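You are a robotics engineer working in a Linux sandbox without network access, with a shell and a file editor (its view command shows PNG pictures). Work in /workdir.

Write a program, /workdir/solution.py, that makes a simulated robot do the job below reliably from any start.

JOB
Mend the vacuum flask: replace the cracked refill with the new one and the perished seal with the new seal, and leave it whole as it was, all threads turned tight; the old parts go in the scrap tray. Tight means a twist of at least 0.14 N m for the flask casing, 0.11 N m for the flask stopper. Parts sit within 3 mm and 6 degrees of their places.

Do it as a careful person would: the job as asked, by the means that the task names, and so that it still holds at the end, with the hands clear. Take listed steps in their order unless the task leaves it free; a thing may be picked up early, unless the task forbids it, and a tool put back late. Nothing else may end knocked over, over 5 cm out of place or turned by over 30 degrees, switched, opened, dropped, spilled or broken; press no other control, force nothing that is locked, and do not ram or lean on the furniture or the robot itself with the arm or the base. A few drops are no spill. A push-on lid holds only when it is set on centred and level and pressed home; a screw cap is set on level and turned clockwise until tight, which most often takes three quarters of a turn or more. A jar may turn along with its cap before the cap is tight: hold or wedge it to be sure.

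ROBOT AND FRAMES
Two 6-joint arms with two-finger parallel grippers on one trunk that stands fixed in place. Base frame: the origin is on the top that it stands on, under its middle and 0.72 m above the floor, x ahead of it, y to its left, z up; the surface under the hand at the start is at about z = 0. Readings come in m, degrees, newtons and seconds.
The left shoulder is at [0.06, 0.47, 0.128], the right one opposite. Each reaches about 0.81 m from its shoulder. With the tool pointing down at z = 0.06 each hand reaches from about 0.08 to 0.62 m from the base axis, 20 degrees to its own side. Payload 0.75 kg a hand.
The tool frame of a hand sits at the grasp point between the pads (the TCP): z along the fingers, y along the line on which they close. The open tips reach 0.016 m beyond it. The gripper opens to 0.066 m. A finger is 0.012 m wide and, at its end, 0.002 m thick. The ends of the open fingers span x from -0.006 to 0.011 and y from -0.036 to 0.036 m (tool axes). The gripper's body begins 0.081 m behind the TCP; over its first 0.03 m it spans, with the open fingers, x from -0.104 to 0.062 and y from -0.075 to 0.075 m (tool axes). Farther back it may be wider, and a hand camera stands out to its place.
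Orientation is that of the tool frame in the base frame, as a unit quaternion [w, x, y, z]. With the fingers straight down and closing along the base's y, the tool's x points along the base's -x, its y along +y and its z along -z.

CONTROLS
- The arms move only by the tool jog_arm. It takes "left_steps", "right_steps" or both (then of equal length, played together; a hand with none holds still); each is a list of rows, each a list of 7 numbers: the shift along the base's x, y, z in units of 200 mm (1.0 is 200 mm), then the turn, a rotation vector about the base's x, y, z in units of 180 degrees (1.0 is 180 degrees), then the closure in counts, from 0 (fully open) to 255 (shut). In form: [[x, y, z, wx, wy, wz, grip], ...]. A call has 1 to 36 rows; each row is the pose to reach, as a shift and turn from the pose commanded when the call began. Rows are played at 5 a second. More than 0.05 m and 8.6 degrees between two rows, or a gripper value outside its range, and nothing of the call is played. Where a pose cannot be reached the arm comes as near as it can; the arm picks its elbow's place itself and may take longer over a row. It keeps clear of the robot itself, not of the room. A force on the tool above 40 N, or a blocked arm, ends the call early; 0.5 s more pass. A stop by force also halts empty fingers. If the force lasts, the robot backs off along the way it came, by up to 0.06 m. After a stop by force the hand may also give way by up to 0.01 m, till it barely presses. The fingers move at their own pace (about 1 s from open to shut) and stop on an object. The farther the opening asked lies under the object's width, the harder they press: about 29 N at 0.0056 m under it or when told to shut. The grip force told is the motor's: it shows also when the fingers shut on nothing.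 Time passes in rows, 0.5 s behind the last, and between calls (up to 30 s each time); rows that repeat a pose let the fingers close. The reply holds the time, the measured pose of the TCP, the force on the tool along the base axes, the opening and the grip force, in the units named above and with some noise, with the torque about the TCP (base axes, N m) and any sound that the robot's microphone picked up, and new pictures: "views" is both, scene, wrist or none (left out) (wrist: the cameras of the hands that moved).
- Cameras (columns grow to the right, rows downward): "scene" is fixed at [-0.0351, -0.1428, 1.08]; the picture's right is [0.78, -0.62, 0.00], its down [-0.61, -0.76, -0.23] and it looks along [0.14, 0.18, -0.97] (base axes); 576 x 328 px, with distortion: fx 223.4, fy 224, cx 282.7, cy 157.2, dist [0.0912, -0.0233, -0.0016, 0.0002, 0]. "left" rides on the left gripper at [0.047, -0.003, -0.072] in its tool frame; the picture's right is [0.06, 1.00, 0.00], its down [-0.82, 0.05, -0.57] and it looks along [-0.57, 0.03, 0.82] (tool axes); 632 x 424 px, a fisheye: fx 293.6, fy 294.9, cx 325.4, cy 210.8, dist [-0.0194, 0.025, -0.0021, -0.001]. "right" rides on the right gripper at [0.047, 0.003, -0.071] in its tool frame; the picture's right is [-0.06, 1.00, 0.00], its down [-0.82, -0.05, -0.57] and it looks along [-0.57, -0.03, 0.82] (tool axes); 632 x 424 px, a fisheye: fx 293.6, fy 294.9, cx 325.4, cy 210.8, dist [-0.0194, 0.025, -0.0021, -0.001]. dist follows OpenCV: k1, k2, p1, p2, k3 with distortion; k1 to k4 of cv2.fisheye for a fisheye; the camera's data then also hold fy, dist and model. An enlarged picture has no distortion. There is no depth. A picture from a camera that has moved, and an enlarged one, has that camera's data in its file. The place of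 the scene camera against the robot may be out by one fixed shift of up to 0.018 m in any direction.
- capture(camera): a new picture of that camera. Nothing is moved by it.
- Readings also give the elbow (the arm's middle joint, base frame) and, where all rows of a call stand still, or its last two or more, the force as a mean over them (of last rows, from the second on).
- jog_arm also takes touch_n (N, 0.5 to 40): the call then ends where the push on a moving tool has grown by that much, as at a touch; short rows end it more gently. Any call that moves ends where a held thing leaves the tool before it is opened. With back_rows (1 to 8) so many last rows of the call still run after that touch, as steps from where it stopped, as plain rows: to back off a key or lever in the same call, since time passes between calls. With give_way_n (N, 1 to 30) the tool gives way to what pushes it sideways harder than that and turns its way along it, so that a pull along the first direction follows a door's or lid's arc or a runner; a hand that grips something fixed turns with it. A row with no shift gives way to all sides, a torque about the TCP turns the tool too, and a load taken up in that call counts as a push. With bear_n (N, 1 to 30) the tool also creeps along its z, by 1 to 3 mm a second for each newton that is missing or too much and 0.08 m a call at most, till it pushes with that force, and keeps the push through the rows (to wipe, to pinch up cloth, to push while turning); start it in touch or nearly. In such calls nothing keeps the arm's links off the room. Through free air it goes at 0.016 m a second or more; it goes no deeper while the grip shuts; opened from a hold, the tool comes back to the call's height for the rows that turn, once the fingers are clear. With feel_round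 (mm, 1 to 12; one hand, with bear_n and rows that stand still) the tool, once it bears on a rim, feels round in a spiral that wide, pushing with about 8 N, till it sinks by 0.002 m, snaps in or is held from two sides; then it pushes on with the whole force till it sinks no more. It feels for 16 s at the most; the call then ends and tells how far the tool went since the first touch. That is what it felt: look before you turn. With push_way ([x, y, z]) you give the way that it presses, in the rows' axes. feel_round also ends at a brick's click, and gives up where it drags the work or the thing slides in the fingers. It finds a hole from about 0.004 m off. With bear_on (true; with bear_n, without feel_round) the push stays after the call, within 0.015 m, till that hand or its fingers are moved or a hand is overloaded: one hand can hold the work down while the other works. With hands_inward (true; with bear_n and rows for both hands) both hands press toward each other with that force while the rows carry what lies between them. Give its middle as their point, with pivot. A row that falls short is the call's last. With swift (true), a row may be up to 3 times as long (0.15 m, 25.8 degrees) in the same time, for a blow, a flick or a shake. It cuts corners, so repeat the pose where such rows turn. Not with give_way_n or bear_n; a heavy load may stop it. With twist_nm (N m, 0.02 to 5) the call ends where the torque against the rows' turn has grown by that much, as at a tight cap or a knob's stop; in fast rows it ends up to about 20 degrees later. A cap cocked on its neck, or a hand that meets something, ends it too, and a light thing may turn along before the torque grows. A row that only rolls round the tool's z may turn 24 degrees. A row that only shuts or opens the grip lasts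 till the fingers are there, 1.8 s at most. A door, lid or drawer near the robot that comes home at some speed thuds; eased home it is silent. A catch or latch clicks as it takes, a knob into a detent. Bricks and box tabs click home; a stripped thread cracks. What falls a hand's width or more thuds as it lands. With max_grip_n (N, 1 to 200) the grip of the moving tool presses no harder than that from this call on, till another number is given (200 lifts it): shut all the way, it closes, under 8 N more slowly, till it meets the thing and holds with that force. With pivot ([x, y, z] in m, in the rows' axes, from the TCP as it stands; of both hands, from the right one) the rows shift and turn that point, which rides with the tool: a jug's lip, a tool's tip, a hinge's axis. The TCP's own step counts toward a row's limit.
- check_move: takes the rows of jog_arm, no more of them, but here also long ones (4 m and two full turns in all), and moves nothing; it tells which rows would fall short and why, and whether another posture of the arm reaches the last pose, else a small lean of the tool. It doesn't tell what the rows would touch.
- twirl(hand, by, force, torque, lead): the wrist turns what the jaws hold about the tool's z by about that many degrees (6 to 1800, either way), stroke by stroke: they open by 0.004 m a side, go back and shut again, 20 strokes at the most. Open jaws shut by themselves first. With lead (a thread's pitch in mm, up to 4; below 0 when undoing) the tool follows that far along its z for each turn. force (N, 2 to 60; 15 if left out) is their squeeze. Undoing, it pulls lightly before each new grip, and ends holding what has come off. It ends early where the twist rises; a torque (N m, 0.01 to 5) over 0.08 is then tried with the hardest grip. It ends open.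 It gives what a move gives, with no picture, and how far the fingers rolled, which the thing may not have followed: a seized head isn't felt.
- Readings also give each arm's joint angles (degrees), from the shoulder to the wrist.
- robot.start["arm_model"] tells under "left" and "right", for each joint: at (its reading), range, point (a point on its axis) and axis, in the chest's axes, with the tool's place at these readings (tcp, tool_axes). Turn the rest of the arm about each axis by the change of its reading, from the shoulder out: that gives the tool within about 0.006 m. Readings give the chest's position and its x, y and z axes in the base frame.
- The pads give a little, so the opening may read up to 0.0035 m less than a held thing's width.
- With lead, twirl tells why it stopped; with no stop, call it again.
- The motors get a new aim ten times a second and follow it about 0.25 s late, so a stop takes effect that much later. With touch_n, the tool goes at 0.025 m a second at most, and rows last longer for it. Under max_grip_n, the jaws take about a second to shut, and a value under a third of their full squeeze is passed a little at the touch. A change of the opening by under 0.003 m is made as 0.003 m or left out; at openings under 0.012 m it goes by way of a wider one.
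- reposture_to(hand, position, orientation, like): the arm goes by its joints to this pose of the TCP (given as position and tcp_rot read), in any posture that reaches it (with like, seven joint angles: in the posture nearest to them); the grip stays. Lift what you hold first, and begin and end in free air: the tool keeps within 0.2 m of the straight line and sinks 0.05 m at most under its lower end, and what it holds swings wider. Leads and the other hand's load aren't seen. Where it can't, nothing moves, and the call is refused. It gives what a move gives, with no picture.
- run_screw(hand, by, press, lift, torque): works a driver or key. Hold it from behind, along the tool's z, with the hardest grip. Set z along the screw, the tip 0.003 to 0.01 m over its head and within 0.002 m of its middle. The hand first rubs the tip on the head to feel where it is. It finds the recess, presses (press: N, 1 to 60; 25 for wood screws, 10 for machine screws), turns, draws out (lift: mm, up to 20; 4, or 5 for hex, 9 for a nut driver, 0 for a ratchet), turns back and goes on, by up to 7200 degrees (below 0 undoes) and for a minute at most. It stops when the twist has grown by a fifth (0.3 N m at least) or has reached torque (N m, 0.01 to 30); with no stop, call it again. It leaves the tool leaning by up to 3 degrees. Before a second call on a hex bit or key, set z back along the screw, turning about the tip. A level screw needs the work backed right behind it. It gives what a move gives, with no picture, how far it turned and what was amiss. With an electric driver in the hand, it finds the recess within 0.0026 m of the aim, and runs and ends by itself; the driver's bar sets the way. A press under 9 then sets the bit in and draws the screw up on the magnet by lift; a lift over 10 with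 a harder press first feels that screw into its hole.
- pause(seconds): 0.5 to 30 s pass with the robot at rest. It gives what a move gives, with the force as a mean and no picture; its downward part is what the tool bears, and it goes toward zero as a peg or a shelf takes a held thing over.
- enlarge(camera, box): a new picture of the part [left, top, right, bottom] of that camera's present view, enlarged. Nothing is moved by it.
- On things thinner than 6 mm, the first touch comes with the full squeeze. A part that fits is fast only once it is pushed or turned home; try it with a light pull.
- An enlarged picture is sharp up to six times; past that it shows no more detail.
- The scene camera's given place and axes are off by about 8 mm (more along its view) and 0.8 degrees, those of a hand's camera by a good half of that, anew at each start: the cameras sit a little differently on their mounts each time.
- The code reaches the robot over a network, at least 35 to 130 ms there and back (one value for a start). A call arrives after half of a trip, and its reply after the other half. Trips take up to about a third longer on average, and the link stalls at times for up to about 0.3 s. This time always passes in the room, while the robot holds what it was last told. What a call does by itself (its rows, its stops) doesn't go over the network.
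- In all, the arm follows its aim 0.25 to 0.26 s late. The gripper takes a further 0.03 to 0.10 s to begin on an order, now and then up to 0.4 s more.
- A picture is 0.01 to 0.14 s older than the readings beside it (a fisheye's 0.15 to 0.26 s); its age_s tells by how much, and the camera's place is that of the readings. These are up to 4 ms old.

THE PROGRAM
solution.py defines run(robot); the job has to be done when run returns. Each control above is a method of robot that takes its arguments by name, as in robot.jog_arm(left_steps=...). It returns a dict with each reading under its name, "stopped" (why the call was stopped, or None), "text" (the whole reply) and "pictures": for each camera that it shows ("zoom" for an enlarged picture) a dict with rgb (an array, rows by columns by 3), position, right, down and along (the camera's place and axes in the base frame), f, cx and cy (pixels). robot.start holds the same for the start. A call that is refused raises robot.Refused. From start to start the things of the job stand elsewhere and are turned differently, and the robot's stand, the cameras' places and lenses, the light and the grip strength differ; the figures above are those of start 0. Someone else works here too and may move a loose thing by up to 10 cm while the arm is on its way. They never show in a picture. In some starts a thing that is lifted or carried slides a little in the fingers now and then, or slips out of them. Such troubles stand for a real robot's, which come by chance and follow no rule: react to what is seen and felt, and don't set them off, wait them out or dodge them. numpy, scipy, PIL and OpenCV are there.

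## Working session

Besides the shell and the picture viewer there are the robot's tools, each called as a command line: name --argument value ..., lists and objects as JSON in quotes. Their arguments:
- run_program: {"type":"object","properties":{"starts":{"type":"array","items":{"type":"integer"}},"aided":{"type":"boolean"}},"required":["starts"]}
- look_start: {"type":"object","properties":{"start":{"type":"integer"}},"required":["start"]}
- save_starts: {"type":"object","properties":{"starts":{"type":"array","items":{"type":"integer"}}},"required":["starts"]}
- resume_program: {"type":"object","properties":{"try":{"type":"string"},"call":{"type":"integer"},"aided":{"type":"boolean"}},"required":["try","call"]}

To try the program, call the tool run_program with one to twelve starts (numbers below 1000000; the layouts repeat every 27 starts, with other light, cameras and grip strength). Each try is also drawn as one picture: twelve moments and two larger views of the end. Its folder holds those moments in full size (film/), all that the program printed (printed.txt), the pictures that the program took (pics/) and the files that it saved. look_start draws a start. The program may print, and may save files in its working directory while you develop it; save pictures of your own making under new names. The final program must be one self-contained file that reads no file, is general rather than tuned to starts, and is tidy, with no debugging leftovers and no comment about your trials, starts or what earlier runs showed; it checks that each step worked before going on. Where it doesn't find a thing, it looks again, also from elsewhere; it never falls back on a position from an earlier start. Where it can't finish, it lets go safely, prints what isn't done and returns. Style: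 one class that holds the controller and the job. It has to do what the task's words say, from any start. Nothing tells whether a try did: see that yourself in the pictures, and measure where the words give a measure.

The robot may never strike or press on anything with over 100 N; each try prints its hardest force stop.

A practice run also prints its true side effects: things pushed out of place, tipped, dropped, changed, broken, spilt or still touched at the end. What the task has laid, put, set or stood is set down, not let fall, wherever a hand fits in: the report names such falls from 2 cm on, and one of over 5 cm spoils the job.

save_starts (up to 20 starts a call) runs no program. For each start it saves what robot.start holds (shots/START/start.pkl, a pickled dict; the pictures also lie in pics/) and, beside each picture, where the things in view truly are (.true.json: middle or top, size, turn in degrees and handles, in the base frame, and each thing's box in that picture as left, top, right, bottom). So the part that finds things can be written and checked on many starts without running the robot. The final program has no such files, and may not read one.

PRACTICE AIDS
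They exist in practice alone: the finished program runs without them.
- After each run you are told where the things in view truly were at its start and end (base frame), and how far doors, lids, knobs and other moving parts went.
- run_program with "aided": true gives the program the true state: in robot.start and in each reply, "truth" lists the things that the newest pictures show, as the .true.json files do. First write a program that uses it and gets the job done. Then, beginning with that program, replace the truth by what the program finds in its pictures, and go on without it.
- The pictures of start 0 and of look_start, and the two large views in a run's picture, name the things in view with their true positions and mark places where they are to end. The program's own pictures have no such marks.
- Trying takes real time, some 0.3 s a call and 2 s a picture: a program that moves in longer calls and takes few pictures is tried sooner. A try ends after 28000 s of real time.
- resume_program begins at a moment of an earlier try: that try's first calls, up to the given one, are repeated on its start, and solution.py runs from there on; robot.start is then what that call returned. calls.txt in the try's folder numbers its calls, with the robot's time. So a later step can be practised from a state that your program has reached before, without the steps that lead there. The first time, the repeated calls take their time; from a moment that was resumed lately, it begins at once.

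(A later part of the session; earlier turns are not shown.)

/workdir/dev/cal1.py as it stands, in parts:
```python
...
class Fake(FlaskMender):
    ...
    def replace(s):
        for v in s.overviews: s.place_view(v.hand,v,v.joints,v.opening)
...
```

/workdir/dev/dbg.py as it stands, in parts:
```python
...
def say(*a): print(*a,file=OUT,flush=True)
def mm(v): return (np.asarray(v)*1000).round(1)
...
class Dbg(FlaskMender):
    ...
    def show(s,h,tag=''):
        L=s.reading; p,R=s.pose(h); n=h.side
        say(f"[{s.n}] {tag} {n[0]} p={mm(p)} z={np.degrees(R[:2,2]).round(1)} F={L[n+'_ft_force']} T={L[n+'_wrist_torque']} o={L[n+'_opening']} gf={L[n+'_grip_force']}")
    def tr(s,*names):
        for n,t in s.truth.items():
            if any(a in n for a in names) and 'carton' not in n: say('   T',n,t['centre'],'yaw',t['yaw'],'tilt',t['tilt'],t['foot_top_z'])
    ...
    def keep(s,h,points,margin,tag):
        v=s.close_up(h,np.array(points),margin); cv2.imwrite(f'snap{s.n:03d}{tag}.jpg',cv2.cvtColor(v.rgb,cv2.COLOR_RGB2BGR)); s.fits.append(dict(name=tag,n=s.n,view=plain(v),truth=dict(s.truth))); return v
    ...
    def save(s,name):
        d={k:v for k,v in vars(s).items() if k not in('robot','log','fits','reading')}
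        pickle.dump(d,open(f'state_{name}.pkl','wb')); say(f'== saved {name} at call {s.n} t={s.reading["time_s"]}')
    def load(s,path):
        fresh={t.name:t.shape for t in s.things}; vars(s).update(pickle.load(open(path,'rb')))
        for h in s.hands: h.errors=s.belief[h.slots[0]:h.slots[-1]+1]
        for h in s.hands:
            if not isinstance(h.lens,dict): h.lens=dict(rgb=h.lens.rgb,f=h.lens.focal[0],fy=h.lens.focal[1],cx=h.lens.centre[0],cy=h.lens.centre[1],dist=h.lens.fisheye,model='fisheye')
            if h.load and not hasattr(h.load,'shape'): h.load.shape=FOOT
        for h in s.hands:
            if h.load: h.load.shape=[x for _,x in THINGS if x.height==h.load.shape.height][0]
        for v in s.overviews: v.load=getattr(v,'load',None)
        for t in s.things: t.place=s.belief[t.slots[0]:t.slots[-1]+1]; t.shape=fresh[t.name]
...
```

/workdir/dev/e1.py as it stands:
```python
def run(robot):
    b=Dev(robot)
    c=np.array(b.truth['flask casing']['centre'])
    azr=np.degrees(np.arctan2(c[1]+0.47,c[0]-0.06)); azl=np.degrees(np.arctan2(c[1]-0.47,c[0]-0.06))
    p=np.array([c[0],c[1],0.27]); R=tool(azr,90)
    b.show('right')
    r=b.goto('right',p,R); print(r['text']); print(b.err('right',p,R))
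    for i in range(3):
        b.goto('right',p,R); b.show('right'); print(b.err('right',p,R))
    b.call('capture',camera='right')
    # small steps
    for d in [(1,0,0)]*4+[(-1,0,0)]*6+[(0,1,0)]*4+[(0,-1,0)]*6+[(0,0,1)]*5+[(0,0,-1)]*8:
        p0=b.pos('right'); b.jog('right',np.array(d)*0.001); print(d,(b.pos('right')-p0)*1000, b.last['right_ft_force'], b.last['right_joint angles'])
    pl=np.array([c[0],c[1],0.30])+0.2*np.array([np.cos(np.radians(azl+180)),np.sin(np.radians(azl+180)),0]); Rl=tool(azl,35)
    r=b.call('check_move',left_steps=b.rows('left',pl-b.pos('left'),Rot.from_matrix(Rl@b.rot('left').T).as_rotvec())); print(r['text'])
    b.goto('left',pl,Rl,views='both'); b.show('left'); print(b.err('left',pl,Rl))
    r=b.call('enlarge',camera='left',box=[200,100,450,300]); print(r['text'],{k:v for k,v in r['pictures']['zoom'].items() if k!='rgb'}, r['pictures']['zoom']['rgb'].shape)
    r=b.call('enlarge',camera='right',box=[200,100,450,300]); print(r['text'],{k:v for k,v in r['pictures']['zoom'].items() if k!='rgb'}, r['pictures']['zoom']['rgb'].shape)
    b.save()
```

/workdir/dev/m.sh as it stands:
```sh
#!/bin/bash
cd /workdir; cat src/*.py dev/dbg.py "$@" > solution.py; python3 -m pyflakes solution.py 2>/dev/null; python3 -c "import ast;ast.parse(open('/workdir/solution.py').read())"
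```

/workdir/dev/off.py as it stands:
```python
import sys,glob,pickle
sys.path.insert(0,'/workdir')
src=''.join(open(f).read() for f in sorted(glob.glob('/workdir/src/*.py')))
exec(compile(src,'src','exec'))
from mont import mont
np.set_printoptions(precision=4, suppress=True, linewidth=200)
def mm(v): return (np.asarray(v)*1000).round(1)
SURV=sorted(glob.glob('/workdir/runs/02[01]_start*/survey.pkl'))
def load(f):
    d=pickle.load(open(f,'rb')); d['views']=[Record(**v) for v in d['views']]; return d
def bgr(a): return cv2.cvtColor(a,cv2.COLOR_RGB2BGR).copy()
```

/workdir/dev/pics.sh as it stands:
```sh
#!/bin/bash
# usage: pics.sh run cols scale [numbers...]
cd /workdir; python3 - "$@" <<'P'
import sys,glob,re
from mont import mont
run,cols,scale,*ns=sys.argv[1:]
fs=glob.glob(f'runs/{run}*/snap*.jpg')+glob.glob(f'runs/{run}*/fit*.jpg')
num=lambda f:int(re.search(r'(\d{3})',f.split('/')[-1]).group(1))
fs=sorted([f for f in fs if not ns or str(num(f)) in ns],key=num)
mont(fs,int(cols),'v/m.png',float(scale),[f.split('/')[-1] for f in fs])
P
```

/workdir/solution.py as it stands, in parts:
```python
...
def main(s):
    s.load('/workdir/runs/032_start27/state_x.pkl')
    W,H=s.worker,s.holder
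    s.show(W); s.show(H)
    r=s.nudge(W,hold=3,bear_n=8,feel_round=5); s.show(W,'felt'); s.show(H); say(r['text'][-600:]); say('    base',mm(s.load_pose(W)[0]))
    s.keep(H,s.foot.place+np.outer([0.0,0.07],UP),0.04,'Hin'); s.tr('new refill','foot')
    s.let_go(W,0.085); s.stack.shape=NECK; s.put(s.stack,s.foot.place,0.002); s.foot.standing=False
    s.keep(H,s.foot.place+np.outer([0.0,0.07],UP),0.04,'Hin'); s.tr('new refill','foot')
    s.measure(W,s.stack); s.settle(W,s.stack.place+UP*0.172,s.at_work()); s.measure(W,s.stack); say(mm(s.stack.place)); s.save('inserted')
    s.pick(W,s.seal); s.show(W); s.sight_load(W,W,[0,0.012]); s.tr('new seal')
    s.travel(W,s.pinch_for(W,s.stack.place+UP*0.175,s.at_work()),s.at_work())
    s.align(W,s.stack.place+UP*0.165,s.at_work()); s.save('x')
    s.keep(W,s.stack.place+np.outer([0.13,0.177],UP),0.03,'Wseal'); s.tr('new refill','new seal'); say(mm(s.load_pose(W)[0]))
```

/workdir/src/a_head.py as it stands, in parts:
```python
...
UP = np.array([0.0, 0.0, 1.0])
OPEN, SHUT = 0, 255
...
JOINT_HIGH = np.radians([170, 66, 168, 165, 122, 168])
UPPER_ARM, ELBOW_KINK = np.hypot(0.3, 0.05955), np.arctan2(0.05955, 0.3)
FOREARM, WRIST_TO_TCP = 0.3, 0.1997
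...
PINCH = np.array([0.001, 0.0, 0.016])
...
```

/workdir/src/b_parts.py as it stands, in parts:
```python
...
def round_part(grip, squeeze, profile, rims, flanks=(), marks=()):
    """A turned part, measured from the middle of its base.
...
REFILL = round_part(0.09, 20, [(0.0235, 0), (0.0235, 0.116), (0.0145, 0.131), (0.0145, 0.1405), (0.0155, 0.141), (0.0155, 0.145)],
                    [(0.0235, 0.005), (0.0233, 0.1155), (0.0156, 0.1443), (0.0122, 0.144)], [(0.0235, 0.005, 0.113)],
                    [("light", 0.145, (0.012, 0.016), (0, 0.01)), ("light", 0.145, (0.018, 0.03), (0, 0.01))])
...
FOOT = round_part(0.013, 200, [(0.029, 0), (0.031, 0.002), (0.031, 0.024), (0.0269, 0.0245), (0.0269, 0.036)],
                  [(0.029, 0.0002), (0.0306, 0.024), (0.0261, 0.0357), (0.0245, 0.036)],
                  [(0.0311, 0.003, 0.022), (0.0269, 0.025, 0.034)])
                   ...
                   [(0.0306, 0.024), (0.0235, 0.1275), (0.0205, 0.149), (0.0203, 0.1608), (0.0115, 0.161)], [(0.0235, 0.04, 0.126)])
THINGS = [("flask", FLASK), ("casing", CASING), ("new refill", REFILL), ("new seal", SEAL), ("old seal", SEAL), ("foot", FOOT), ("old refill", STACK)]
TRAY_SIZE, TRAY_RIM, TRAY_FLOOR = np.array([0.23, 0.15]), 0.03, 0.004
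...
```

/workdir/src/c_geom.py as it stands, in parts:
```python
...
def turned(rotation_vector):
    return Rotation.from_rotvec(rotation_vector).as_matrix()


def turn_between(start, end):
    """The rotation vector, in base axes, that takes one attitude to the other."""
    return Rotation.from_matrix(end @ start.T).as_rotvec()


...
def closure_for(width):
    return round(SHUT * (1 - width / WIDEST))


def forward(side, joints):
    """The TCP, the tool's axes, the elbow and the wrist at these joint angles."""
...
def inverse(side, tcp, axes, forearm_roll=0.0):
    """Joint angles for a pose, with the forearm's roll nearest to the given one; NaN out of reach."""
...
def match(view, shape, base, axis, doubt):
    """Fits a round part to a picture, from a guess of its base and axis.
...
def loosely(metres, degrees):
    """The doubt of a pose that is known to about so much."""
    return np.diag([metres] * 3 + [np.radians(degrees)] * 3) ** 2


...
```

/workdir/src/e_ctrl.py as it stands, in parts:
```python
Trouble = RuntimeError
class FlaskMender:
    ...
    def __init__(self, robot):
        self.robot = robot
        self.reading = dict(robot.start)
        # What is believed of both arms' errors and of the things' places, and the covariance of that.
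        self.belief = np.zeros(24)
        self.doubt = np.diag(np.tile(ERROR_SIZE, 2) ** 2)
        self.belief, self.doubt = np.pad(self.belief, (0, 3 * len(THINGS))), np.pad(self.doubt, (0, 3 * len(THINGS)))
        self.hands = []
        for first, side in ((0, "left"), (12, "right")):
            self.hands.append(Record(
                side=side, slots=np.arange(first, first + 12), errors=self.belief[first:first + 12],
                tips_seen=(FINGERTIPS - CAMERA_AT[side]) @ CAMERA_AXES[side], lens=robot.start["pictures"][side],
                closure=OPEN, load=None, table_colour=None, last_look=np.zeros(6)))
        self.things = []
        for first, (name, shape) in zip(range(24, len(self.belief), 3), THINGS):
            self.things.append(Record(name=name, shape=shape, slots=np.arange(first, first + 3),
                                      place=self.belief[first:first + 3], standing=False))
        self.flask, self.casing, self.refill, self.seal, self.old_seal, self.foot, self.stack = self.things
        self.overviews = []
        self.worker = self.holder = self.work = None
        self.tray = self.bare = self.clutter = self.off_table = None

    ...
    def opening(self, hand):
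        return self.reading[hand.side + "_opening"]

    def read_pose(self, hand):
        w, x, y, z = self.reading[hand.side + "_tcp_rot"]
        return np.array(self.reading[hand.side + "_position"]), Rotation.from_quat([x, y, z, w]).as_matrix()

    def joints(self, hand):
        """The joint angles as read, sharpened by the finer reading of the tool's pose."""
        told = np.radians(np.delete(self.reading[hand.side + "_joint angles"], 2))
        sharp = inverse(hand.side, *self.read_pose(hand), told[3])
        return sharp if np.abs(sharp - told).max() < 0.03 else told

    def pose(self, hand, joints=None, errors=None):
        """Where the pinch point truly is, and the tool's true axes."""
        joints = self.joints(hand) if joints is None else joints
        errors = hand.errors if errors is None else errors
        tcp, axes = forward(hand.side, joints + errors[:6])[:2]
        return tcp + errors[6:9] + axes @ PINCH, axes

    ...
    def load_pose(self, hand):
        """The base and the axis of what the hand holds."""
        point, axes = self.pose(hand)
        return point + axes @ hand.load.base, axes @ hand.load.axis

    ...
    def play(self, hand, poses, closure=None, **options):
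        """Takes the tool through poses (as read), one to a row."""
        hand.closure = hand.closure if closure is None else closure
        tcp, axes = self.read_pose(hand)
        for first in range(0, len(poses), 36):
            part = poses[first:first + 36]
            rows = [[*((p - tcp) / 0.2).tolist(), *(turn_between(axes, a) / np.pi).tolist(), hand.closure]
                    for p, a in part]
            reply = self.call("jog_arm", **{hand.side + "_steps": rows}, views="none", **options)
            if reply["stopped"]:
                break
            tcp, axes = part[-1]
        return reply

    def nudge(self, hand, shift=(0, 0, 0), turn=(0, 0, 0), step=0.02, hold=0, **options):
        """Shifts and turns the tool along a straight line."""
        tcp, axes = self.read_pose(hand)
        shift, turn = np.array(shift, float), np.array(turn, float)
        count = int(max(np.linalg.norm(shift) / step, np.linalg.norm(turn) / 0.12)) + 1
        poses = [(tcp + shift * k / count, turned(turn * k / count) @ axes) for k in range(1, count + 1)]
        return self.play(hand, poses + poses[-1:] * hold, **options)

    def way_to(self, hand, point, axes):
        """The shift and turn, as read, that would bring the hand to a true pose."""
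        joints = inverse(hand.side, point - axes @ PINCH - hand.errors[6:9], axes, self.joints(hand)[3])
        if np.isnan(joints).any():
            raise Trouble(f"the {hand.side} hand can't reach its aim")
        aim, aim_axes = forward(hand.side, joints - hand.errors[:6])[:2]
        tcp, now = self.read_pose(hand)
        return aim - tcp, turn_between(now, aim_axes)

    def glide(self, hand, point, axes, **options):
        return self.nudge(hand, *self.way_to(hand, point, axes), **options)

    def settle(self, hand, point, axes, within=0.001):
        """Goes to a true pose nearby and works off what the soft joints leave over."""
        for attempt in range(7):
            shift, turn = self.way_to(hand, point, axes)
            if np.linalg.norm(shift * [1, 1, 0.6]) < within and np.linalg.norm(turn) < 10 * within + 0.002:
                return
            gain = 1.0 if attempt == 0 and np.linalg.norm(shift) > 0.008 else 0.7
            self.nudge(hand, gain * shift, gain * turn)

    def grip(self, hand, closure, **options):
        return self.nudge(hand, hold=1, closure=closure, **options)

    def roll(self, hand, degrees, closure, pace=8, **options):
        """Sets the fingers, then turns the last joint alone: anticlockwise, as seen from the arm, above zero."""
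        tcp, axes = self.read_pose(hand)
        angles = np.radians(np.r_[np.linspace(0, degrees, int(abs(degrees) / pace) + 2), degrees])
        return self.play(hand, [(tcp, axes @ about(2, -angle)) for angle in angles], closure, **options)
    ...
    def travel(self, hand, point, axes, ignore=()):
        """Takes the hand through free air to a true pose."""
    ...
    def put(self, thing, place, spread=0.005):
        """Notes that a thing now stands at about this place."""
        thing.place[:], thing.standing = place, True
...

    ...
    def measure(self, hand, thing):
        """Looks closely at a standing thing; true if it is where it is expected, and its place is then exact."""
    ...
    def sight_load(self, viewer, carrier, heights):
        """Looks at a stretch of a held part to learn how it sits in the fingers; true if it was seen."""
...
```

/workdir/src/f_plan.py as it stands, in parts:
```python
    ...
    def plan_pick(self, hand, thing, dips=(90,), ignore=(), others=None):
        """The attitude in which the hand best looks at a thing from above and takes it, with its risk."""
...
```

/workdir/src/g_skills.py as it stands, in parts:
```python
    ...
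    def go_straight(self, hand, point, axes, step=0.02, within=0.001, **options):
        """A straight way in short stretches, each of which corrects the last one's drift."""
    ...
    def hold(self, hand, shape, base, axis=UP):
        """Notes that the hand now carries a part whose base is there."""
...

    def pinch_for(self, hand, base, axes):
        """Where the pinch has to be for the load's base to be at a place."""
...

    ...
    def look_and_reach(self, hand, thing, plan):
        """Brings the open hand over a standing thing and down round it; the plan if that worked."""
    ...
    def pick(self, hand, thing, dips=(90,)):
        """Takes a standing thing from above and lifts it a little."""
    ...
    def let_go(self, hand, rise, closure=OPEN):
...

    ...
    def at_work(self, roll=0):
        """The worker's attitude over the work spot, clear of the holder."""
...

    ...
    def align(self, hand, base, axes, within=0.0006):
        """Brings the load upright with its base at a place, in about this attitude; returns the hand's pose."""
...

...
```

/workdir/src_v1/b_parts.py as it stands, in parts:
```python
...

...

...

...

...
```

View /workdir/v/m.png

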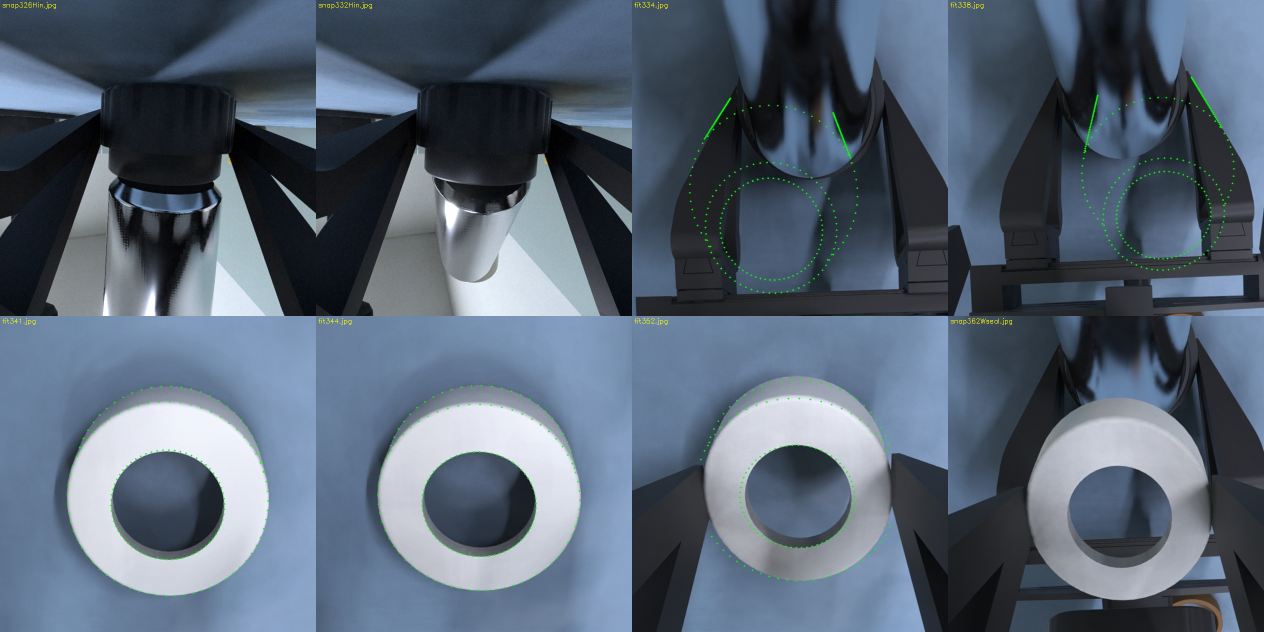

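```bash
cd /workdir/dev && cat rims.py && cat > t.py <<'P'
from rims import *
for run,ns in (('032',(290,313,320,327)),('033',(326,))):
    F=pickle.load(open(glob.glob(f'/workdir/runs/{run}*/log.pkl')[0],'rb'))['fits']
    for f in F:
        if f['n'] not in ns: continue
        v=Record(**f['view']); T=f['truth']; foot=np.array([0.2356,-0.1081,0.0001])
        a=match(v,FOOT,foot,UP,loosely(0.002,0.3))
        d=np.array(T['new refill']['centre'])-T['flask foot']['centre']; d[2]=T['new refill']['foot_top_z'][0]
        print(run,f['n'],'foot',mm(a.base),np.degrees(a.axis[:2]).round(1),round(a.share,2),'eye',mm(v.eye))
        if f['n']!=290:
            b=match(v,REFILL,foot+d,UP,loosely(0.003,1)); print('    refill',mm(b.base-foot),'mid',mm(b.base+0.0725*b.axis-foot),np.degrees(b.axis[:2]).round(1),round(b.share,2),'truth',mm(d))
P
python3 t.py
```

```text
from off import *
def views(pat,names):
    out=[]
    for f in sorted(glob.glob(f'/workdir/runs/{pat}/log.pkl')):
        for d in pickle.load(open(f,'rb'))['fits']:
            if any(n in d['name'] for n in names): d['v']=Record(**d['view']); out.append(d)
    return out
def draw(v,shape,base,axis,im=None,col=(0,255,0)):
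    im=bgr(v.rgb) if im is None else im
    for p in project(v,outline(v,shape,base,axis)[0]): cv2.circle(im,(int(p[0]*8),int(p[1]*8)),9,col,-1,cv2.LINE_AA,3)
    return im
def refine(items,shape,out='/workdir/v/m.png',cols=3,scale=0.7):
    ims=[]; rows={k:[] for k in range(len(shape.rims)+len(shape.flanks))}
    for d,base in items:
        v=d['v']; f=match(v,shape,np.array(base,float),UP,loosely(0.003,2)); im=smoothed(v.rgb,0.8)
        print(d['name'],d['n'],'share %.2f'%f.share,'base',mm(f.base),'top',mm(f.base+f.axis*shape.height),'tilt',np.degrees(f.axis[:2]).round(1),'sd',mm(np.sqrt(np.diag(f.doubt)[:3])) if f.share else '')
        ims.append(draw(v,shape,f.base,f.axis))
        for k in rows:
            sh=Record(**vars(shape)); n=len(shape.rims)
            sh.rims=[shape.rims[k]] if k<n else []; sh.flanks=[shape.flanks[k-n]] if k>=n else []
            try: P,T=outline(v,sh,f.base,f.axis)
            except ValueError: continue
            if len(P)<4: continue
            px,nn,al=edge_frames(v,P,T); miss,c=nearest_edges(im,px,nn,al,5)
            rad=unit((P-f.base)-np.outer((P-f.base)@f.axis,f.axis))
            J=np.stack([((project(v,P+1e-5*e)-px)*nn).sum(1)/1e-2 for e in (rad,f.axis)],1)
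            rows[k]+=[(*j,m,cc) for j,m,cc in zip(J,miss,c)]
    for k,r in rows.items():
        r=np.array(r); what=(list(shape.rims)+list(shape.flanks))[k]
        if not len(r): print(what,'unseen'); continue
        g=r[:,3]>0.025
        x=least_squares(lambda x:np.r_[r[g,:2]@x-r[g,2],x*1.0],np.zeros(2),loss='cauchy',f_scale=0.7).x
        print(mm(what),'n',len(r),'edge %.2f'%g.mean(),'good %.2f'%(g&(np.abs(r[:,2])<1.2)).mean(),'dr,dz',x.round(2),'then %.2f'%(g&(np.abs(r[:,:2]@x-r[:,2])<1.2)).mean())
    mont(ims,cols,out,scale,[d['name'] for d,_ in items])
032 290 foot [ 235.5 -107.9   -0. ] [-0.4 -0. ] 0.86 eye [202.2 -22.8  14.6]
032 313 foot [ 235.1 -109.    -0.1] [-0.   0.1] 0.91 eye [201.8 -24.   14.6]
    refill [ 0.2 -2.9 42.4] mid [  0.2  -2.5 114.9] [-0.   0.4] 0.8 truth [-1.  1. 42.]
032 320 foot [ 235.2 -109.2    0.1] [-0.1  0.1] 0.79 eye [201.8 -24.1  14.8]
    refill [ 0.5 -0.2 42.2] mid [  0.5  -0.1 114.7] [0.  0.1] 0.97 truth [ 0.  2. 42.]
032 327 foot [ 235.2 -109.2    0.2] [-0.2  0.2] 0.9 eye [201.7 -24.2  14.7]
    refill [-0.5  0.2 35.9] mid [ -0.7   0.6 108.4] [-0.2  0.3] 0.91 truth [-1.  3. 36.]
033 326 foot [ 235.4 -109.1    0.2] [-0.3  0.2] 0.91 eye [201.9 -24.1  14.7]
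    refill [-4.2 11.5 36.2] mid [ -5.2  12.1 108.7] [-0.8  0.5] 0.9 truth [-5. 14. 36.]
```

```bash
cd /workdir/dev && cat > t.py <<'P'
from off import *
def trace(run,side,a,b):
    L=pickle.load(open(glob.glob(f'/workdir/runs/{run}*/log.pkl')[0],'rb'))['log']; cmd=None
    for n,c,kw,r in L:
        if side+'_position' not in r: continue
        w,x,y,z=r[side+'_tcp_rot']; p=np.array(r[side+'_position']); R=Rotation.from_quat([x,y,z,w]).as_matrix(); told=np.radians(np.delete(r[side+'_joint angles'],2)); q=inverse(side,p,R,told[3])
        if cmd is None: cmd=(p,R); q0=q; qc0=q; continue
        if side+'_steps' in kw:
            row=np.array(kw[side+'_steps'][-1]); cmd=(cmd[0]+row[:3]*0.2,turned(row[3:6]*np.pi)@cmd[1]); qc=inverse(side,*cmd,told[3])
            if a<=n<=b: print(n,'dcmd',np.degrees(qc-qc0).round(2),'dq',np.degrees(q-q0).round(2),'lag',np.degrees(qc-q).round(2),(r['stopped'] or '')[:10])
            q0=q; qc0=qc
trace('032','right',294,325)
P
python3 t.py
```

```text
294 dcmd [-0.47  0.64  2.48  0.5  -3.61 -0.2 ] dq [-0.1   0.68  2.47  0.15 -3.71  0.13] lag [-0.81 -0.09  0.61  0.72 -0.73 -0.44] 
297 dcmd [-0.25  0.85  2.57  0.33 -3.32 -0.3 ] dq [-0.54  0.61  2.91  0.46 -3.55 -0.15] lag [-0.51  0.15  0.27  0.58 -0.49 -0.58] 
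298 dcmd [ 0.18  1.13  2.35 -0.13 -3.35 -0.1 ] dq [-0.05  1.26  2.14  0.09 -2.98 -0.25] lag [-0.28  0.02  0.48  0.36 -0.87 -0.43] 
299 dcmd [ 0.2   1.05  2.53 -0.23 -3.87  0.13] dq [ 0.06  1.14  2.51 -0.16 -3.92  0.07] lag [-0.14 -0.07  0.5   0.29 -0.82 -0.37] 
300 dcmd [ 0.12  1.29  2.16 -0.07 -3.48  0.04] dq [ 0.12  1.21  2.16 -0.1  -3.4   0.25] lag [-0.14  0.01  0.5   0.32 -0.9  -0.58] 
301 dcmd [0. 0. 0. 0. 0. 0.] dq [ 0.03  0.05  0.24 -0.16 -0.46 -0.17] lag [-0.18 -0.04  0.26  0.47 -0.44 -0.4 ] 
302 dcmd [-0.11 -0.71 -1.32  0.17  2.2  -0.07] dq [ 0.06 -0.09 -0.36 -0.07  1.83  0.14] lag [-0.35 -0.66 -0.7   0.7  -0.07 -0.61] 
303 dcmd [-0.17 -1.27 -2.27  0.24  2.34 -0.2 ] dq [ 0.01 -0.87 -2.32  0.1   2.47 -0.06] lag [-0.53 -1.06 -0.65  0.85 -0.2  -0.75] 
304 dcmd [-12.49  16.83 -27.71   1.22  11.5  -43.02] dq [-12.97  15.84 -27.84   1.72  11.88 -43.28] lag [-0.06 -0.06 -0.52  0.35 -0.58 -0.5 ] 
305 dcmd [ 0.77  0.16  2.96 -1.58 -3.71  0.51] dq [ 0.69  0.07  2.3  -1.3  -3.64  0.08] lag [ 0.02  0.02  0.13  0.07 -0.64 -0.06] 
306 dcmd [ 0.06  0.08  0.43 -0.2  -0.03  0.34] dq [ 0.19  0.03  0.57 -0.41 -0.29  0.34] lag [-0.11  0.07 -0.01  0.28 -0.38 -0.07] 
307 dcmd [-0.08  0.06  0.03  0.09  0.17  0.1 ] dq [-0.01  0.    0.09  0.   -0.1  -0.01] lag [-0.18  0.12 -0.08  0.37 -0.11  0.04] 
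308 dcmd [-0.07  0.06 -0.04  0.09  0.24  0.1 ] dq [-0.    0.09  0.02  0.03  0.    0.15] lag [-0.25  0.09 -0.13  0.43  0.12 -0.01] 
309 dcmd [-0.07 -0.01 -0.05  0.07  0.23 -0.  ] dq [0.   0.08 0.14 0.02 0.35 0.49] lag [-0.32 -0.   -0.32  0.49  0.01 -0.49] 
310 dcmd [-0.07 -0.06 -0.15  0.06 -0.   -0.35] dq [-0.05  0.09 -0.04  0.14  0.05 -0.56] lag [-0.35 -0.15 -0.43  0.41 -0.05 -0.28] 
311 dcmd [-0.04 -0.13 -0.12 -0.03 -0.04  0.05] dq [-0.    0.   -0.    0.    0.   -0.09] lag [-0.39 -0.28 -0.55  0.38 -0.09 -0.14] 
314 dcmd [-0.08 -0.02 -0.06  0.11 -0.15  0.03] dq [ 0.02 -0.05  0.04  0.06 -0.23  0.08] lag [-0.49 -0.25 -0.64  0.43 -0.01 -0.19] 
315 dcmd [-0.09  0.02 -0.08  0.07  0.01 -0.03] dq [-0.21  0.07 -0.1  -0.    0.03 -0.05] lag [-0.37 -0.3  -0.62  0.5  -0.03 -0.17] 
316 dcmd [ 0.05 -0.03 -0.01  0.07 -0.01  0.01] dq [ 0.01  0.02 -0.02 -0.    0.01  0.01] lag [-0.32 -0.35 -0.61  0.57 -0.05 -0.17] 
317 dcmd [ 0.05 -0.04  0.    0.07 -0.01  0.  ] dq [-0.01  0.   -0.03 -0.    0.02 -0.01] lag [-0.26 -0.39 -0.59  0.64 -0.08 -0.15] 
318 dcmd [ 0.06 -0.05  0.02  0.07 -0.03  0.01] dq [ 0.   -0.   -0.01  0.12 -0.02  0.3 ] lag [-0.2  -0.44 -0.55  0.6  -0.09 -0.44] 
321 dcmd [ 0.39  0.22  0.03 -0.35 -0.14  0.21] dq [ 0.25 -0.05 -0.01 -0.03 -0.06 -0.07] lag [-0.06 -0.17 -0.51  0.28 -0.18 -0.17] 
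322 dcmd [ 0.22  0.27  0.01 -0.33 -0.09  0.26] dq [ 0.08  0.01 -0.01  0.   -0.    0.08] lag [ 0.08  0.1  -0.5  -0.05 -0.27  0.01] 
323 dcmd [ 0.16  0.27  0.01 -0.33 -0.08  0.21] dq [ 0.29  0.29  0.04 -0.45 -0.24  0.21] lag [-0.04  0.07 -0.53  0.07 -0.11  0.  ] 
324 dcmd [-0.05  0.36  0.79 -0.01 -0.96  0.09] dq [-0.01  0.32  0.23 -0.04 -0.77  0.13] lag [-0.08  0.12  0.03  0.11 -0.29 -0.03] 
325 dcmd [-0.04  0.35  1.32  0.03 -1.26 -0.03] dq [ 0.09 -0.16  0.44 -0.2  -0.11 -0.04] lag [-0.21  0.64  0.91  0.34 -1.44 -0.03] stopped in
```

```bash
cd /workdir && python3 - <<'P'
p='src/e_ctrl.py'; t=open(p).read()
t=t.replace("closure=OPEN, load=None, table_colour=None, last_look=np.zeros(6)))","closure=OPEN, load=None, table_colour=None, last_look=np.zeros(6), slack=np.zeros(6)))")
t=t.replace("""        tcp, axes = self.read_pose(hand)
        for first in range(0, len(poses), 36):""","""        tcp, axes = self.read_pose(hand)
        postures = inverse(hand.side, *map(np.array, zip((tcp, axes), *poses)), self.joints(hand)[3])
        for change in np.nan_to_num(np.diff(postures, axis=0)):
            hand.slack = np.clip(hand.slack + change, -JOINT_PLAY, JOINT_PLAY)
        for first in range(0, len(poses), 36):""")
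old=t[t.index("    def way_to("):t.index("    def grip(self")]
new='''    def glide(self, hand, point, axes, **options):
        """Heads straight for a true pose. A joint that turns back is asked for its play on top."""
        now = self.joints(hand)
        change = inverse(hand.side, point - axes @ PINCH - hand.errors[6:9], axes, now[3]) - hand.errors[:6] - now
        if np.isnan(change).any():
            raise Trouble(f"the {hand.side} hand can't reach its aim")
        change += (np.sign(change) * JOINT_PLAY - hand.slack) * np.minimum(1, np.abs(change) / np.radians(0.15)) ** 2
        (tcp, start), (aim, end) = forward(hand.side, now)[:2], forward(hand.side, now + change)[:2]
        return self.nudge(hand, aim - tcp, turn_between(start, end), **options)

    def settle(self, hand, point, axes, within=0.001):
        """Goes to a true pose nearby and works off what the soft joints leave over."""
        for _ in range(6):
            now, now_axes = self.pose(hand)
            if np.linalg.norm((point - now) * [1, 1, 0.6]) < within and np.linalg.norm(turn_between(now_axes, axes)) < 6 * within + 0.003:
                return
            self.glide(hand, point, axes)

'''
t=t.replace(old,new)
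open(p,'w').write(t)
p='src/a_head.py'; t=open(p).read()
t=t.replace("UPPER_ARM, ELBOW_KINK","# How far a joint's command may lead it either way before friction lets it follow.\nJOINT_PLAY = np.radians([0.16, 0.2, 0.28, 0.2, 0.2, 0.15])\nUPPER_ARM, ELBOW_KINK",1)
open(p,'w').write(t)
p='src/b_parts.py'; t=open(p).read()
t=t.replace("[(0.0235, 0.005), (0.0233, 0.1155), (0.0156, 0.1443), (0.0122, 0.144)], [(0.0235, 0.005, 0.113)]","[(0.0233, 0.005), (0.0233, 0.1155), (0.0156, 0.1443), (0.0122, 0.144)], [(0.0232, 0.005, 0.113)]")
open(p,'w').write(t)
p='dev/dbg.py'; t=open(p).read()
t=t.replace("        for h in s.hands:\n            if not isinstance","        for h in s.hands:\n            h.slack=getattr(h,'slack',np.zeros(6))\n            if not isinstance")
open(p,'w').write(t)
P
grep -n "way_to" src/*.py; cat > dev/x6.py <<'P'
NECK = round_part(0.09, 20, [(r, z + 0.012) for r, z in REFILL.profile], [(r, z + 0.012) for r, z in REFILL.rims[1:]], [(0.0232, 0.04, 0.125)])
def main(s):
    s.load('/workdir/runs/032_start27/state_bring_refill.pkl')
    W,H=s.worker,s.holder
    s.measure(H,s.foot); s.hold(H,FOOT,s.foot.place)
    foot=lambda: s.load_pose(H)[0]
    def rel(tag): say(f'[{s.n}]',tag,'base',mm(s.load_pose(W)[0]-foot()),np.degrees(s.load_pose(W)[1][:2]).round(1),s.reading['right_ft_force'])
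    for attempt in range(3):
        s.align(W,foot()+UP*0.044,s.at_work(),0.001); rel('al')
        s.sight_load(H,W,[0,0.05]); s.tr('new refill','foot'); rel('seen')
        p,a=s.align(W,foot()+UP*0.041,s.at_work()); rel('al')
        for z in (0.039,0.037,0.034,0.031):
            s.glide(W,s.pinch_for(W,foot()+UP*z,a),a); rel(z)
        if (s.load_pose(W)[0]-foot())[2]<0.0335: break
    else: return
    for z in (0.025,0.019,0.014,0.011,0.010):
        s.glide(W,s.pinch_for(W,foot()+UP*z,a),a,step=0.003); rel(z)
    s.keep(H,foot()+np.outer([0.0,0.07],UP),0.04,'Hin'); s.tr('new refill','foot')
    s.let_go(W,0.085); s.stack.shape=NECK; s.put(s.stack,s.foot.place,0.002); s.foot.standing=False
    s.measure(W,s.stack); s.settle(W,s.stack.place+UP*0.172,s.at_work()); s.measure(W,s.stack); say(mm(s.stack.place)); s.save('inserted')
    s.pick(W,s.seal); s.show(W); s.tr('new seal')
    s.travel(W,s.pinch_for(W,s.stack.place+UP*0.18,s.at_work()),s.at_work())
    s.align(W,s.stack.place+UP*0.165,s.at_work()); s.save('x')
    s.keep(W,s.stack.place+np.outer([0.13,0.177],UP),0.03,'Wseal'); s.tr('new refill','new seal'); say(mm(s.load_pose(W)[0]))
P
dev/m.sh dev/x6.py
```

```text
(no output)
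```

resume_program --try "032_start27" --call 311 --aided true

```text
start 27: the program ran to its end; ended at 504 s after 56 calls; force stops 0; side effects: vac foot is still touched; vac seal is still touched; picture: runs/034_start27/film.png
truly, at the start (base frame, m): flask foot middle [0.109, -0.063, 0.018], turned -128.0 degrees; new refill middle [0.13, -0.18, 0.073], turned 154.0 degrees; new seal middle [-0.007, -0.247, 0.006], turned 104.0 degrees; flask casing middle [0.109, -0.063, 0.103], turned -128.0 degrees; flask cup middle [0.109, -0.063, 0.179], turned -128.0 degrees; scrap tray top [0.128, 0.215, 0.004], turned -118.0 degrees; leaflet middle [0.479, 0.143, 0.133], turned -79.0 degrees; scrap tray middle [0.128, 0.215, 0.015], turned -118.0 degrees; mug middle [0.55, -0.37, 0.048], turned 110.0 degrees
truly, at the end (base frame, m): flask foot middle [0.234, -0.114, 0.018], turned -147.0 degrees; new refill middle [0.233, -0.114, 0.085], turned -173.0 degrees; new seal middle [0.233, -0.114, 0.167], turned 103.0 degrees; flask casing middle [0.271, -0.217, 0.079], turned -143.0 degrees; flask cup middle [0.271, -0.217, 0.155], turned -143.0 degrees; cracked refill middle [0.147, 0.232, 0.028], turned 62.0 degrees; perished seal middle [0.16, 0.034, 0.006], turned -174.0 degrees; scrap tray top [0.132, 0.213, 0.004], turned -118.0 degrees; scrap tray middle [0.132, 0.213, 0.015], turned -118.0 degrees; leaflet middle [0.479, 0.143, 0.133], turned -79.0 degrees; mug middle [0.55, -0.37, 0.048], turned 110.0 degrees
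```

```bash
cd /workdir && cat runs/034_start27/out.txt; dev/pics.sh 034 4 0.5
```

```text
   [313] fit l foot 0.85 off [-0.3 -0.8  0.1] tilt [-0.2  0.3]
[316] al base [ 1.   0.4 43.6] [-0.2  0.1] [3.0, 4.1, 0.5]
   [318] load l sees r 0.84 base [ 237.8 -108.1   43.4] off [ 1.2  0.  -0.3] tilt [ 0.  -0.2] was [-0.2  0.1]
   T flask foot [0.234, -0.113, 0.018] yaw -147.0 tilt 0 [0.0, 0.036]
   T new refill [0.235, -0.111, 0.116] yaw -176.0 tilt 0 [0.044, 0.189]
[318] seen base [ 2.2  0.3 43.3] [ 0.  -0.2] [1.9, 4.0, 0.2]
[324] al base [ 0.8  0.9 41.2] [-0.2 -0.2] [1.7, 3.7, 0.3]
[325] 0.039 base [ 0.4 -0.5 38.9] [-0.1 -0.1] [2.0, 2.9, 0.6]
[326] 0.037 base [ 0.6  0.1 38.7] [-0.1 -0.2] [1.4, 1.7, -0.1]
[327] 0.034 base [ 1.   1.2 36.8] [-0.2 -0.4] [1.0, 0.8, 1.1]
[328] 0.031 base [ 0.5 -0.2 31.9] [-0.1  0.1] [0.1, 0.7, 3.3]
[329] 0.025 base [-0.  -1.5 25.2] [0.1 0.2] [0.9, -0.5, 1.0]
[330] 0.019 base [-0.1 -0.5 17.9] [0.1 0. ] [1.7, 0.0, 1.9]
[331] 0.014 base [ 0.5 -0.1 14. ] [-0.1  0.2] [0.4, -1.2, 1.4]
[332] 0.011 base [ 0.3 -0.2 12. ] [-0.  0.] [1.1, -1.0, 11.1]
[333] 0.01 base [ 0.2  0.4 11.9] [ 0.  -0.3] [0.7, -1.7, 13.3]
   T flask foot [0.234, -0.113, 0.018] yaw -147.0 tilt 0 [0.0, 0.036]
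   T new refill [0.233, -0.111, 0.085] yaw -175.0 tilt 1 [0.012, 0.158]
   [341] fit r old refill 0.88 off [-0.1 -1.6 -0.4] tilt [-0.1 -0.1]
   [346] fit r old refill 0.86 off [ 0.2  0.1 -0.1] tilt [-0.1 -0.1]
[ 235.3 -109.6    0.1]
== saved inserted at call 346 t=475.6
   [349] fit r new seal 0.87 off [-0.8  0.6 -0.2] tilt [ 0.1 -0.6]
   [352] fit r new seal 0.84 off [ 0.1  0.7 -0.2] tilt [-0.3  1. ]
[356] grip r p=[  -5.2 -246.3    2.6] z=[0.  0.1] F=[-1.0, 1.1, 4.2] T=[-0.19, -0.01, -0.03] o=0.037 gf=2.4
[358]  r p=[  -6.1 -246.5   22.2] z=[-0.1 -0.1] F=[0.0, -0.5, -3.0] T=[0.17, 0.02, 0.02] o=0.0367 gf=1.2
   T new seal [-0.008, -0.247, 0.019] yaw 104.0 tilt 1 [0.012, 0.025]
== saved x at call 365 t=503.1
   T new refill [0.233, -0.114, 0.085] yaw -173.0 tilt 0 [0.012, 0.157]
   T new seal [0.233, -0.114, 0.167] yaw 103.0 tilt 3 [0.159, 0.174]
[ 234.6 -110.8  165.9]
```

View /workdir/v/m.png

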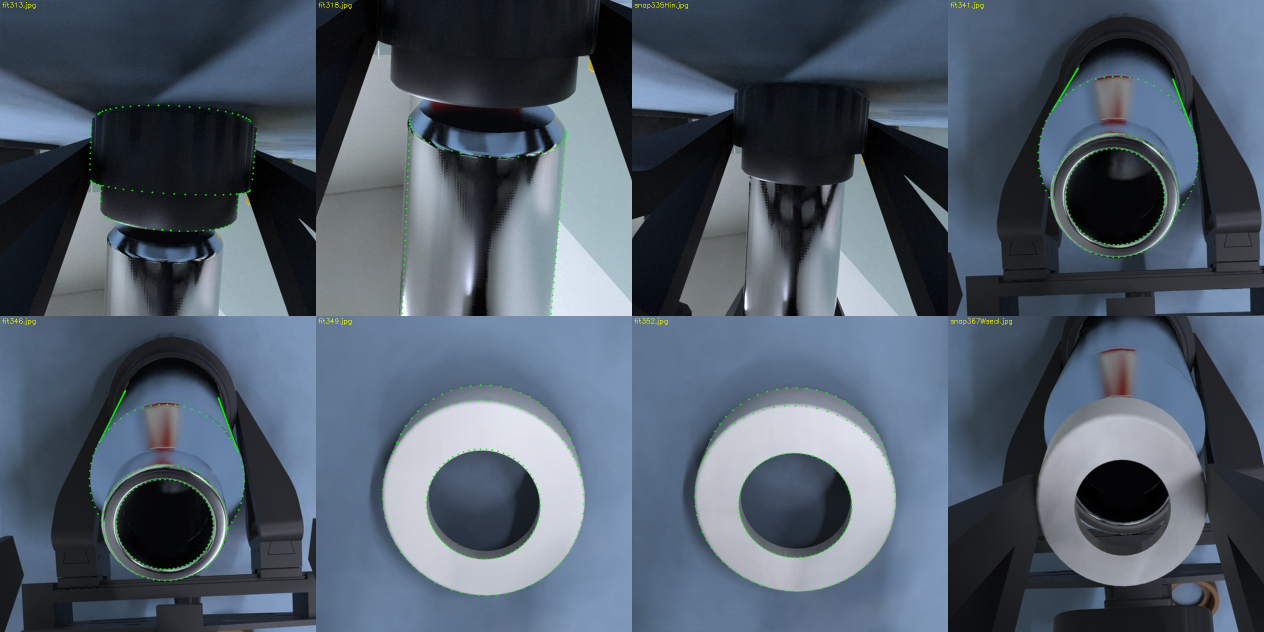

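```bash
cd /workdir && cat > dev/x6.py <<'P'
def main(s):
    s.load('/workdir/runs/034_start27/state_inserted.pkl')
    W,H=s.worker,s.holder
    plan=s.plan_pick(W,s.seal); a=plan.axes
    def st(tag):
        t=s.truth['new seal']; say(f"[{s.n}] {tag} tip {mm(s.pose(W)[0])} o {s.opening(W)} g {s.reading['right_grip_force']} Fz {s.reading['right_ft_force'][2]} seal {t['centre']} tilt {t['tilt']} {t['foot_top_z']}")
    for k,(width,wall) in enumerate(((0.0375,0),(0.034,0),(0.0,1))):
        if wall:
            s.travel(W,s.seal.place+UP*0.035,a); s.measure(W,s.seal); at=s.seal.place+a[:,1]*0.016
            s.grip(W,closure_for(0.022)); s.settle(W,at+UP*0.018,a); s.go_straight(W,at+UP*0.003,a); st('down')
            s.grip(W,SHUT,max_grip_n=8)
        else:
            s.look_and_reach(W,s.seal,plan); st('down')
            s.grip(W,closure_for(width))
        st('shut'); p0=s.pose(W)[0]
        for z in (0.003,0.006,0.01,0.015,0.025,0.04):
            s.glide(W,p0+UP*z,a); st(f'up{z}')
        s.keep(W,s.pose(W)[0]+np.outer([-0.01,0.01],UP),0.03,f'w{k}'); st('seen')
        s.go_straight(W,p0+UP*0.001,a,within=None); st('back'); s.grip(W,closure_for(0.022) if wall else OPEN); s.go_straight(W,p0+UP*0.03,a,within=None); s.put(s.seal,s.seal.place.copy(),0.003)
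P
dev/m.sh dev/x6.py
```

```text
(no output)
```

resume_program --try "034_start27" --call 346 --aided true

```text
start 27: the program ran to its end; ended at 557 s after 78 calls; force stops 0; side effects: vac foot is still touched; picture: runs/035_start27/film.png
truly, at the start (base frame, m): flask foot middle [0.109, -0.063, 0.018], turned -128.0 degrees; new refill middle [0.13, -0.18, 0.073], turned 154.0 degrees; new seal middle [-0.007, -0.247, 0.006], turned 104.0 degrees; flask casing middle [0.109, -0.063, 0.103], turned -128.0 degrees; flask cup middle [0.109, -0.063, 0.179], turned -128.0 degrees; scrap tray top [0.128, 0.215, 0.004], turned -118.0 degrees; leaflet middle [0.479, 0.143, 0.133], turned -79.0 degrees; scrap tray middle [0.128, 0.215, 0.015], turned -118.0 degrees; mug middle [0.55, -0.37, 0.048], turned 110.0 degrees
truly, at the end (base frame, m): flask foot middle [0.234, -0.114, 0.018], turned -147.0 degrees; new refill middle [0.234, -0.113, 0.085], turned -175.0 degrees; new seal middle [-0.008, -0.247, 0.006], turned 101.0 degrees; flask casing middle [0.271, -0.217, 0.079], turned -143.0 degrees; flask cup middle [0.271, -0.217, 0.155], turned -143.0 degrees; cracked refill middle [0.147, 0.232, 0.028], turned 62.0 degrees; perished seal middle [0.16, 0.034, 0.006], turned -174.0 degrees; scrap tray top [0.132, 0.213, 0.004], turned -118.0 degrees; scrap tray middle [0.132, 0.213, 0.015], turned -118.0 degrees; leaflet middle [0.479, 0.143, 0.133], turned -79.0 degrees; mug middle [0.55, -0.37, 0.048], turned 110.0 degrees
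```

```bash
cd /workdir && cat runs/035_start27/out.txt; dev/pics.sh 035 3 0.6 $(ls runs/035_start27/snap* | sed 's/.*snap\([0-9]*\).*/\1/')
```

```text
   [349] fit r new seal 0.85 off [-1.   0.8 -0.4] tilt [0.  0.5]
   [352] fit r new seal 0.81 off [ 0.1  0.1 -0.1] tilt [-0.2  0.5]
[354] down tip [  -5.3 -244.5    3.3] o 0.0657 g 0.1 Fz 2.3 seal [-0.007, -0.247, 0.006] tilt 0 [0.0, 0.012]
[355] shut tip [  -5.1 -245.1    2.2] o 0.0382 g 1.9 Fz 3.8 seal [-0.007, -0.247, 0.006] tilt 0 [0.0, 0.012]
[356] up0.003 tip [  -4.2 -247.     3.7] o 0.0283 g 2.7 Fz -2.6 seal [-0.007, -0.248, 0.006] tilt 0 [0.0, 0.012]
[357] up0.006 tip [  -4.9 -244.6    8.1] o 0.038 g 1.5 Fz 0.1 seal [-0.007, -0.246, 0.006] tilt 0 [0.0, 0.012]
[358] up0.01 tip [  -5.1 -245.1   11.9] o 0.0378 g 1.3 Fz -3.3 seal [-0.007, -0.247, 0.008] tilt 0 [0.002, 0.015]
[359] up0.015 tip [  -5.3 -246.1   17. ] o 0.0376 g 0.5 Fz -4.4 seal [-0.008, -0.248, 0.013] tilt 0 [0.007, 0.019]
[360] up0.025 tip [  -5.4 -245.    26.5] o 0.0376 g 0.7 Fz -3.5 seal [-0.008, -0.247, 0.023] tilt 0 [0.017, 0.029]
[361] up0.04 tip [  -4.9 -244.6   41.7] o 0.0376 g 0.7 Fz -3.3 seal [-0.007, -0.247, 0.038] tilt 0 [0.032, 0.044]
[363] seen tip [  -5.  -244.5   42. ] o 0.0376 g 1.0 Fz -2.9 seal [-0.007, -0.246, 0.038] tilt 0 [0.032, 0.044]
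[365] back tip [  -4.6 -244.2    4.1] o 0.0378 g 0.6 Fz 4.2 seal [-0.007, -0.246, 0.006] tilt 1 [0.0, 0.012]
   [371] fit r new seal 0.83 off [-0.2  1.6 -0.1] tilt [-0.1  0.3]
   [375] fit r new seal 0.82 off [0.2 0.1 0.1] tilt [-0.   0.2]
[382] down tip [  -5.4 -242.6    2.4] o 0.0657 g 0.1 Fz 3.1 seal [-0.007, -0.246, 0.006] tilt 0 [0.0, 0.012]
[383] shut tip [  -4.5 -243.9    0.9] o 0.0344 g 1.7 Fz 0.9 seal [-0.007, -0.246, 0.006] tilt 0 [0.0, 0.012]
[384] up0.003 tip [  -4.2 -246.2    2.5] o 0.0344 g 1.6 Fz -3.7 seal [-0.006, -0.248, 0.007] tilt 0 [0.001, 0.014]
[385] up0.006 tip [  -5.2 -243.2    7.3] o 0.0344 g 1.6 Fz -3.1 seal [-0.007, -0.245, 0.012] tilt 0 [0.006, 0.018]
[386] up0.01 tip [  -4.4 -243.8   10.1] o 0.0344 g 1.7 Fz -3.7 seal [-0.007, -0.246, 0.015] tilt 0 [0.009, 0.022]
[387] up0.015 tip [  -4.6 -242.9   16.9] o 0.0344 g 1.0 Fz -3.8 seal [-0.007, -0.245, 0.022] tilt 1 [0.016, 0.028]
[388] up0.025 tip [  -3.3 -244.7   25.1] o 0.0344 g 1.7 Fz -2.8 seal [-0.005, -0.247, 0.03] tilt 0 [0.024, 0.036]
[389] up0.04 tip [  -5.3 -243.4   40. ] o 0.0344 g 2.0 Fz -2.5 seal [-0.007, -0.246, 0.045] tilt 0 [0.039, 0.051]
[391] seen tip [  -5.4 -243.3   40.4] o 0.0344 g 1.3 Fz -3.1 seal [-0.007, -0.245, 0.046] tilt 0 [0.04, 0.052]
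[393] back tip [  -4.5 -244.     2. ] o 0.0344 g 1.5 Fz 2.7 seal [-0.007, -0.246, 0.007] tilt 0 [0.001, 0.013]
   [399] fit r new seal 0.83 off [ 0.2 -0.2  0.2] tilt [0.  0.1]
[410] down tip [ -21.2 -247.     3.4] o 0.0224 g 0.1 Fz -1.3 seal [-0.007, -0.246, 0.006] tilt 0 [0.0, 0.012]
[411] shut tip [ -20.4 -247.9    3.1] o 0.0104 g 15.0 Fz -0.2 seal [-0.008, -0.247, 0.006] tilt 0 [0.0, 0.012]
[412] up0.003 tip [ -19.2 -249.9    4. ] o 0.0104 g 15.2 Fz -2.0 seal [-0.007, -0.248, 0.007] tilt 1 [0.001, 0.014]
[413] up0.006 tip [ -20.7 -249.2    8.6] o 0.0104 g 15.2 Fz -4.0 seal [-0.008, -0.248, 0.012] tilt 1 [0.006, 0.018]
[414] up0.01 tip [ -20.4 -246.6   13.4] o 0.0104 g 15.1 Fz -3.7 seal [-0.008, -0.245, 0.017] tilt 1 [0.01, 0.023]
[415] up0.015 tip [ -20.9 -248.3   17.8] o 0.0104 g 15.7 Fz -3.4 seal [-0.009, -0.247, 0.021] tilt 1 [0.015, 0.027]
[416] up0.025 tip [ -20.  -247.3   27.8] o 0.0104 g 15.3 Fz -2.4 seal [-0.007, -0.246, 0.031] tilt 1 [0.025, 0.038]
[417] up0.04 tip [ -21.1 -248.3   42.8] o 0.0104 g 15.3 Fz -2.9 seal [-0.008, -0.247, 0.046] tilt 1 [0.04, 0.053]
[419] seen tip [ -21.1 -248.1   43.1] o 0.0104 g 15.4 Fz -2.6 seal [-0.008, -0.247, 0.047] tilt 1 [0.04, 0.053]
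[421] back tip [ -20.7 -247.4    4.6] o 0.0104 g 15.5 Fz 2.6 seal [-0.008, -0.246, 0.008] tilt 1 [0.002, 0.014]
```

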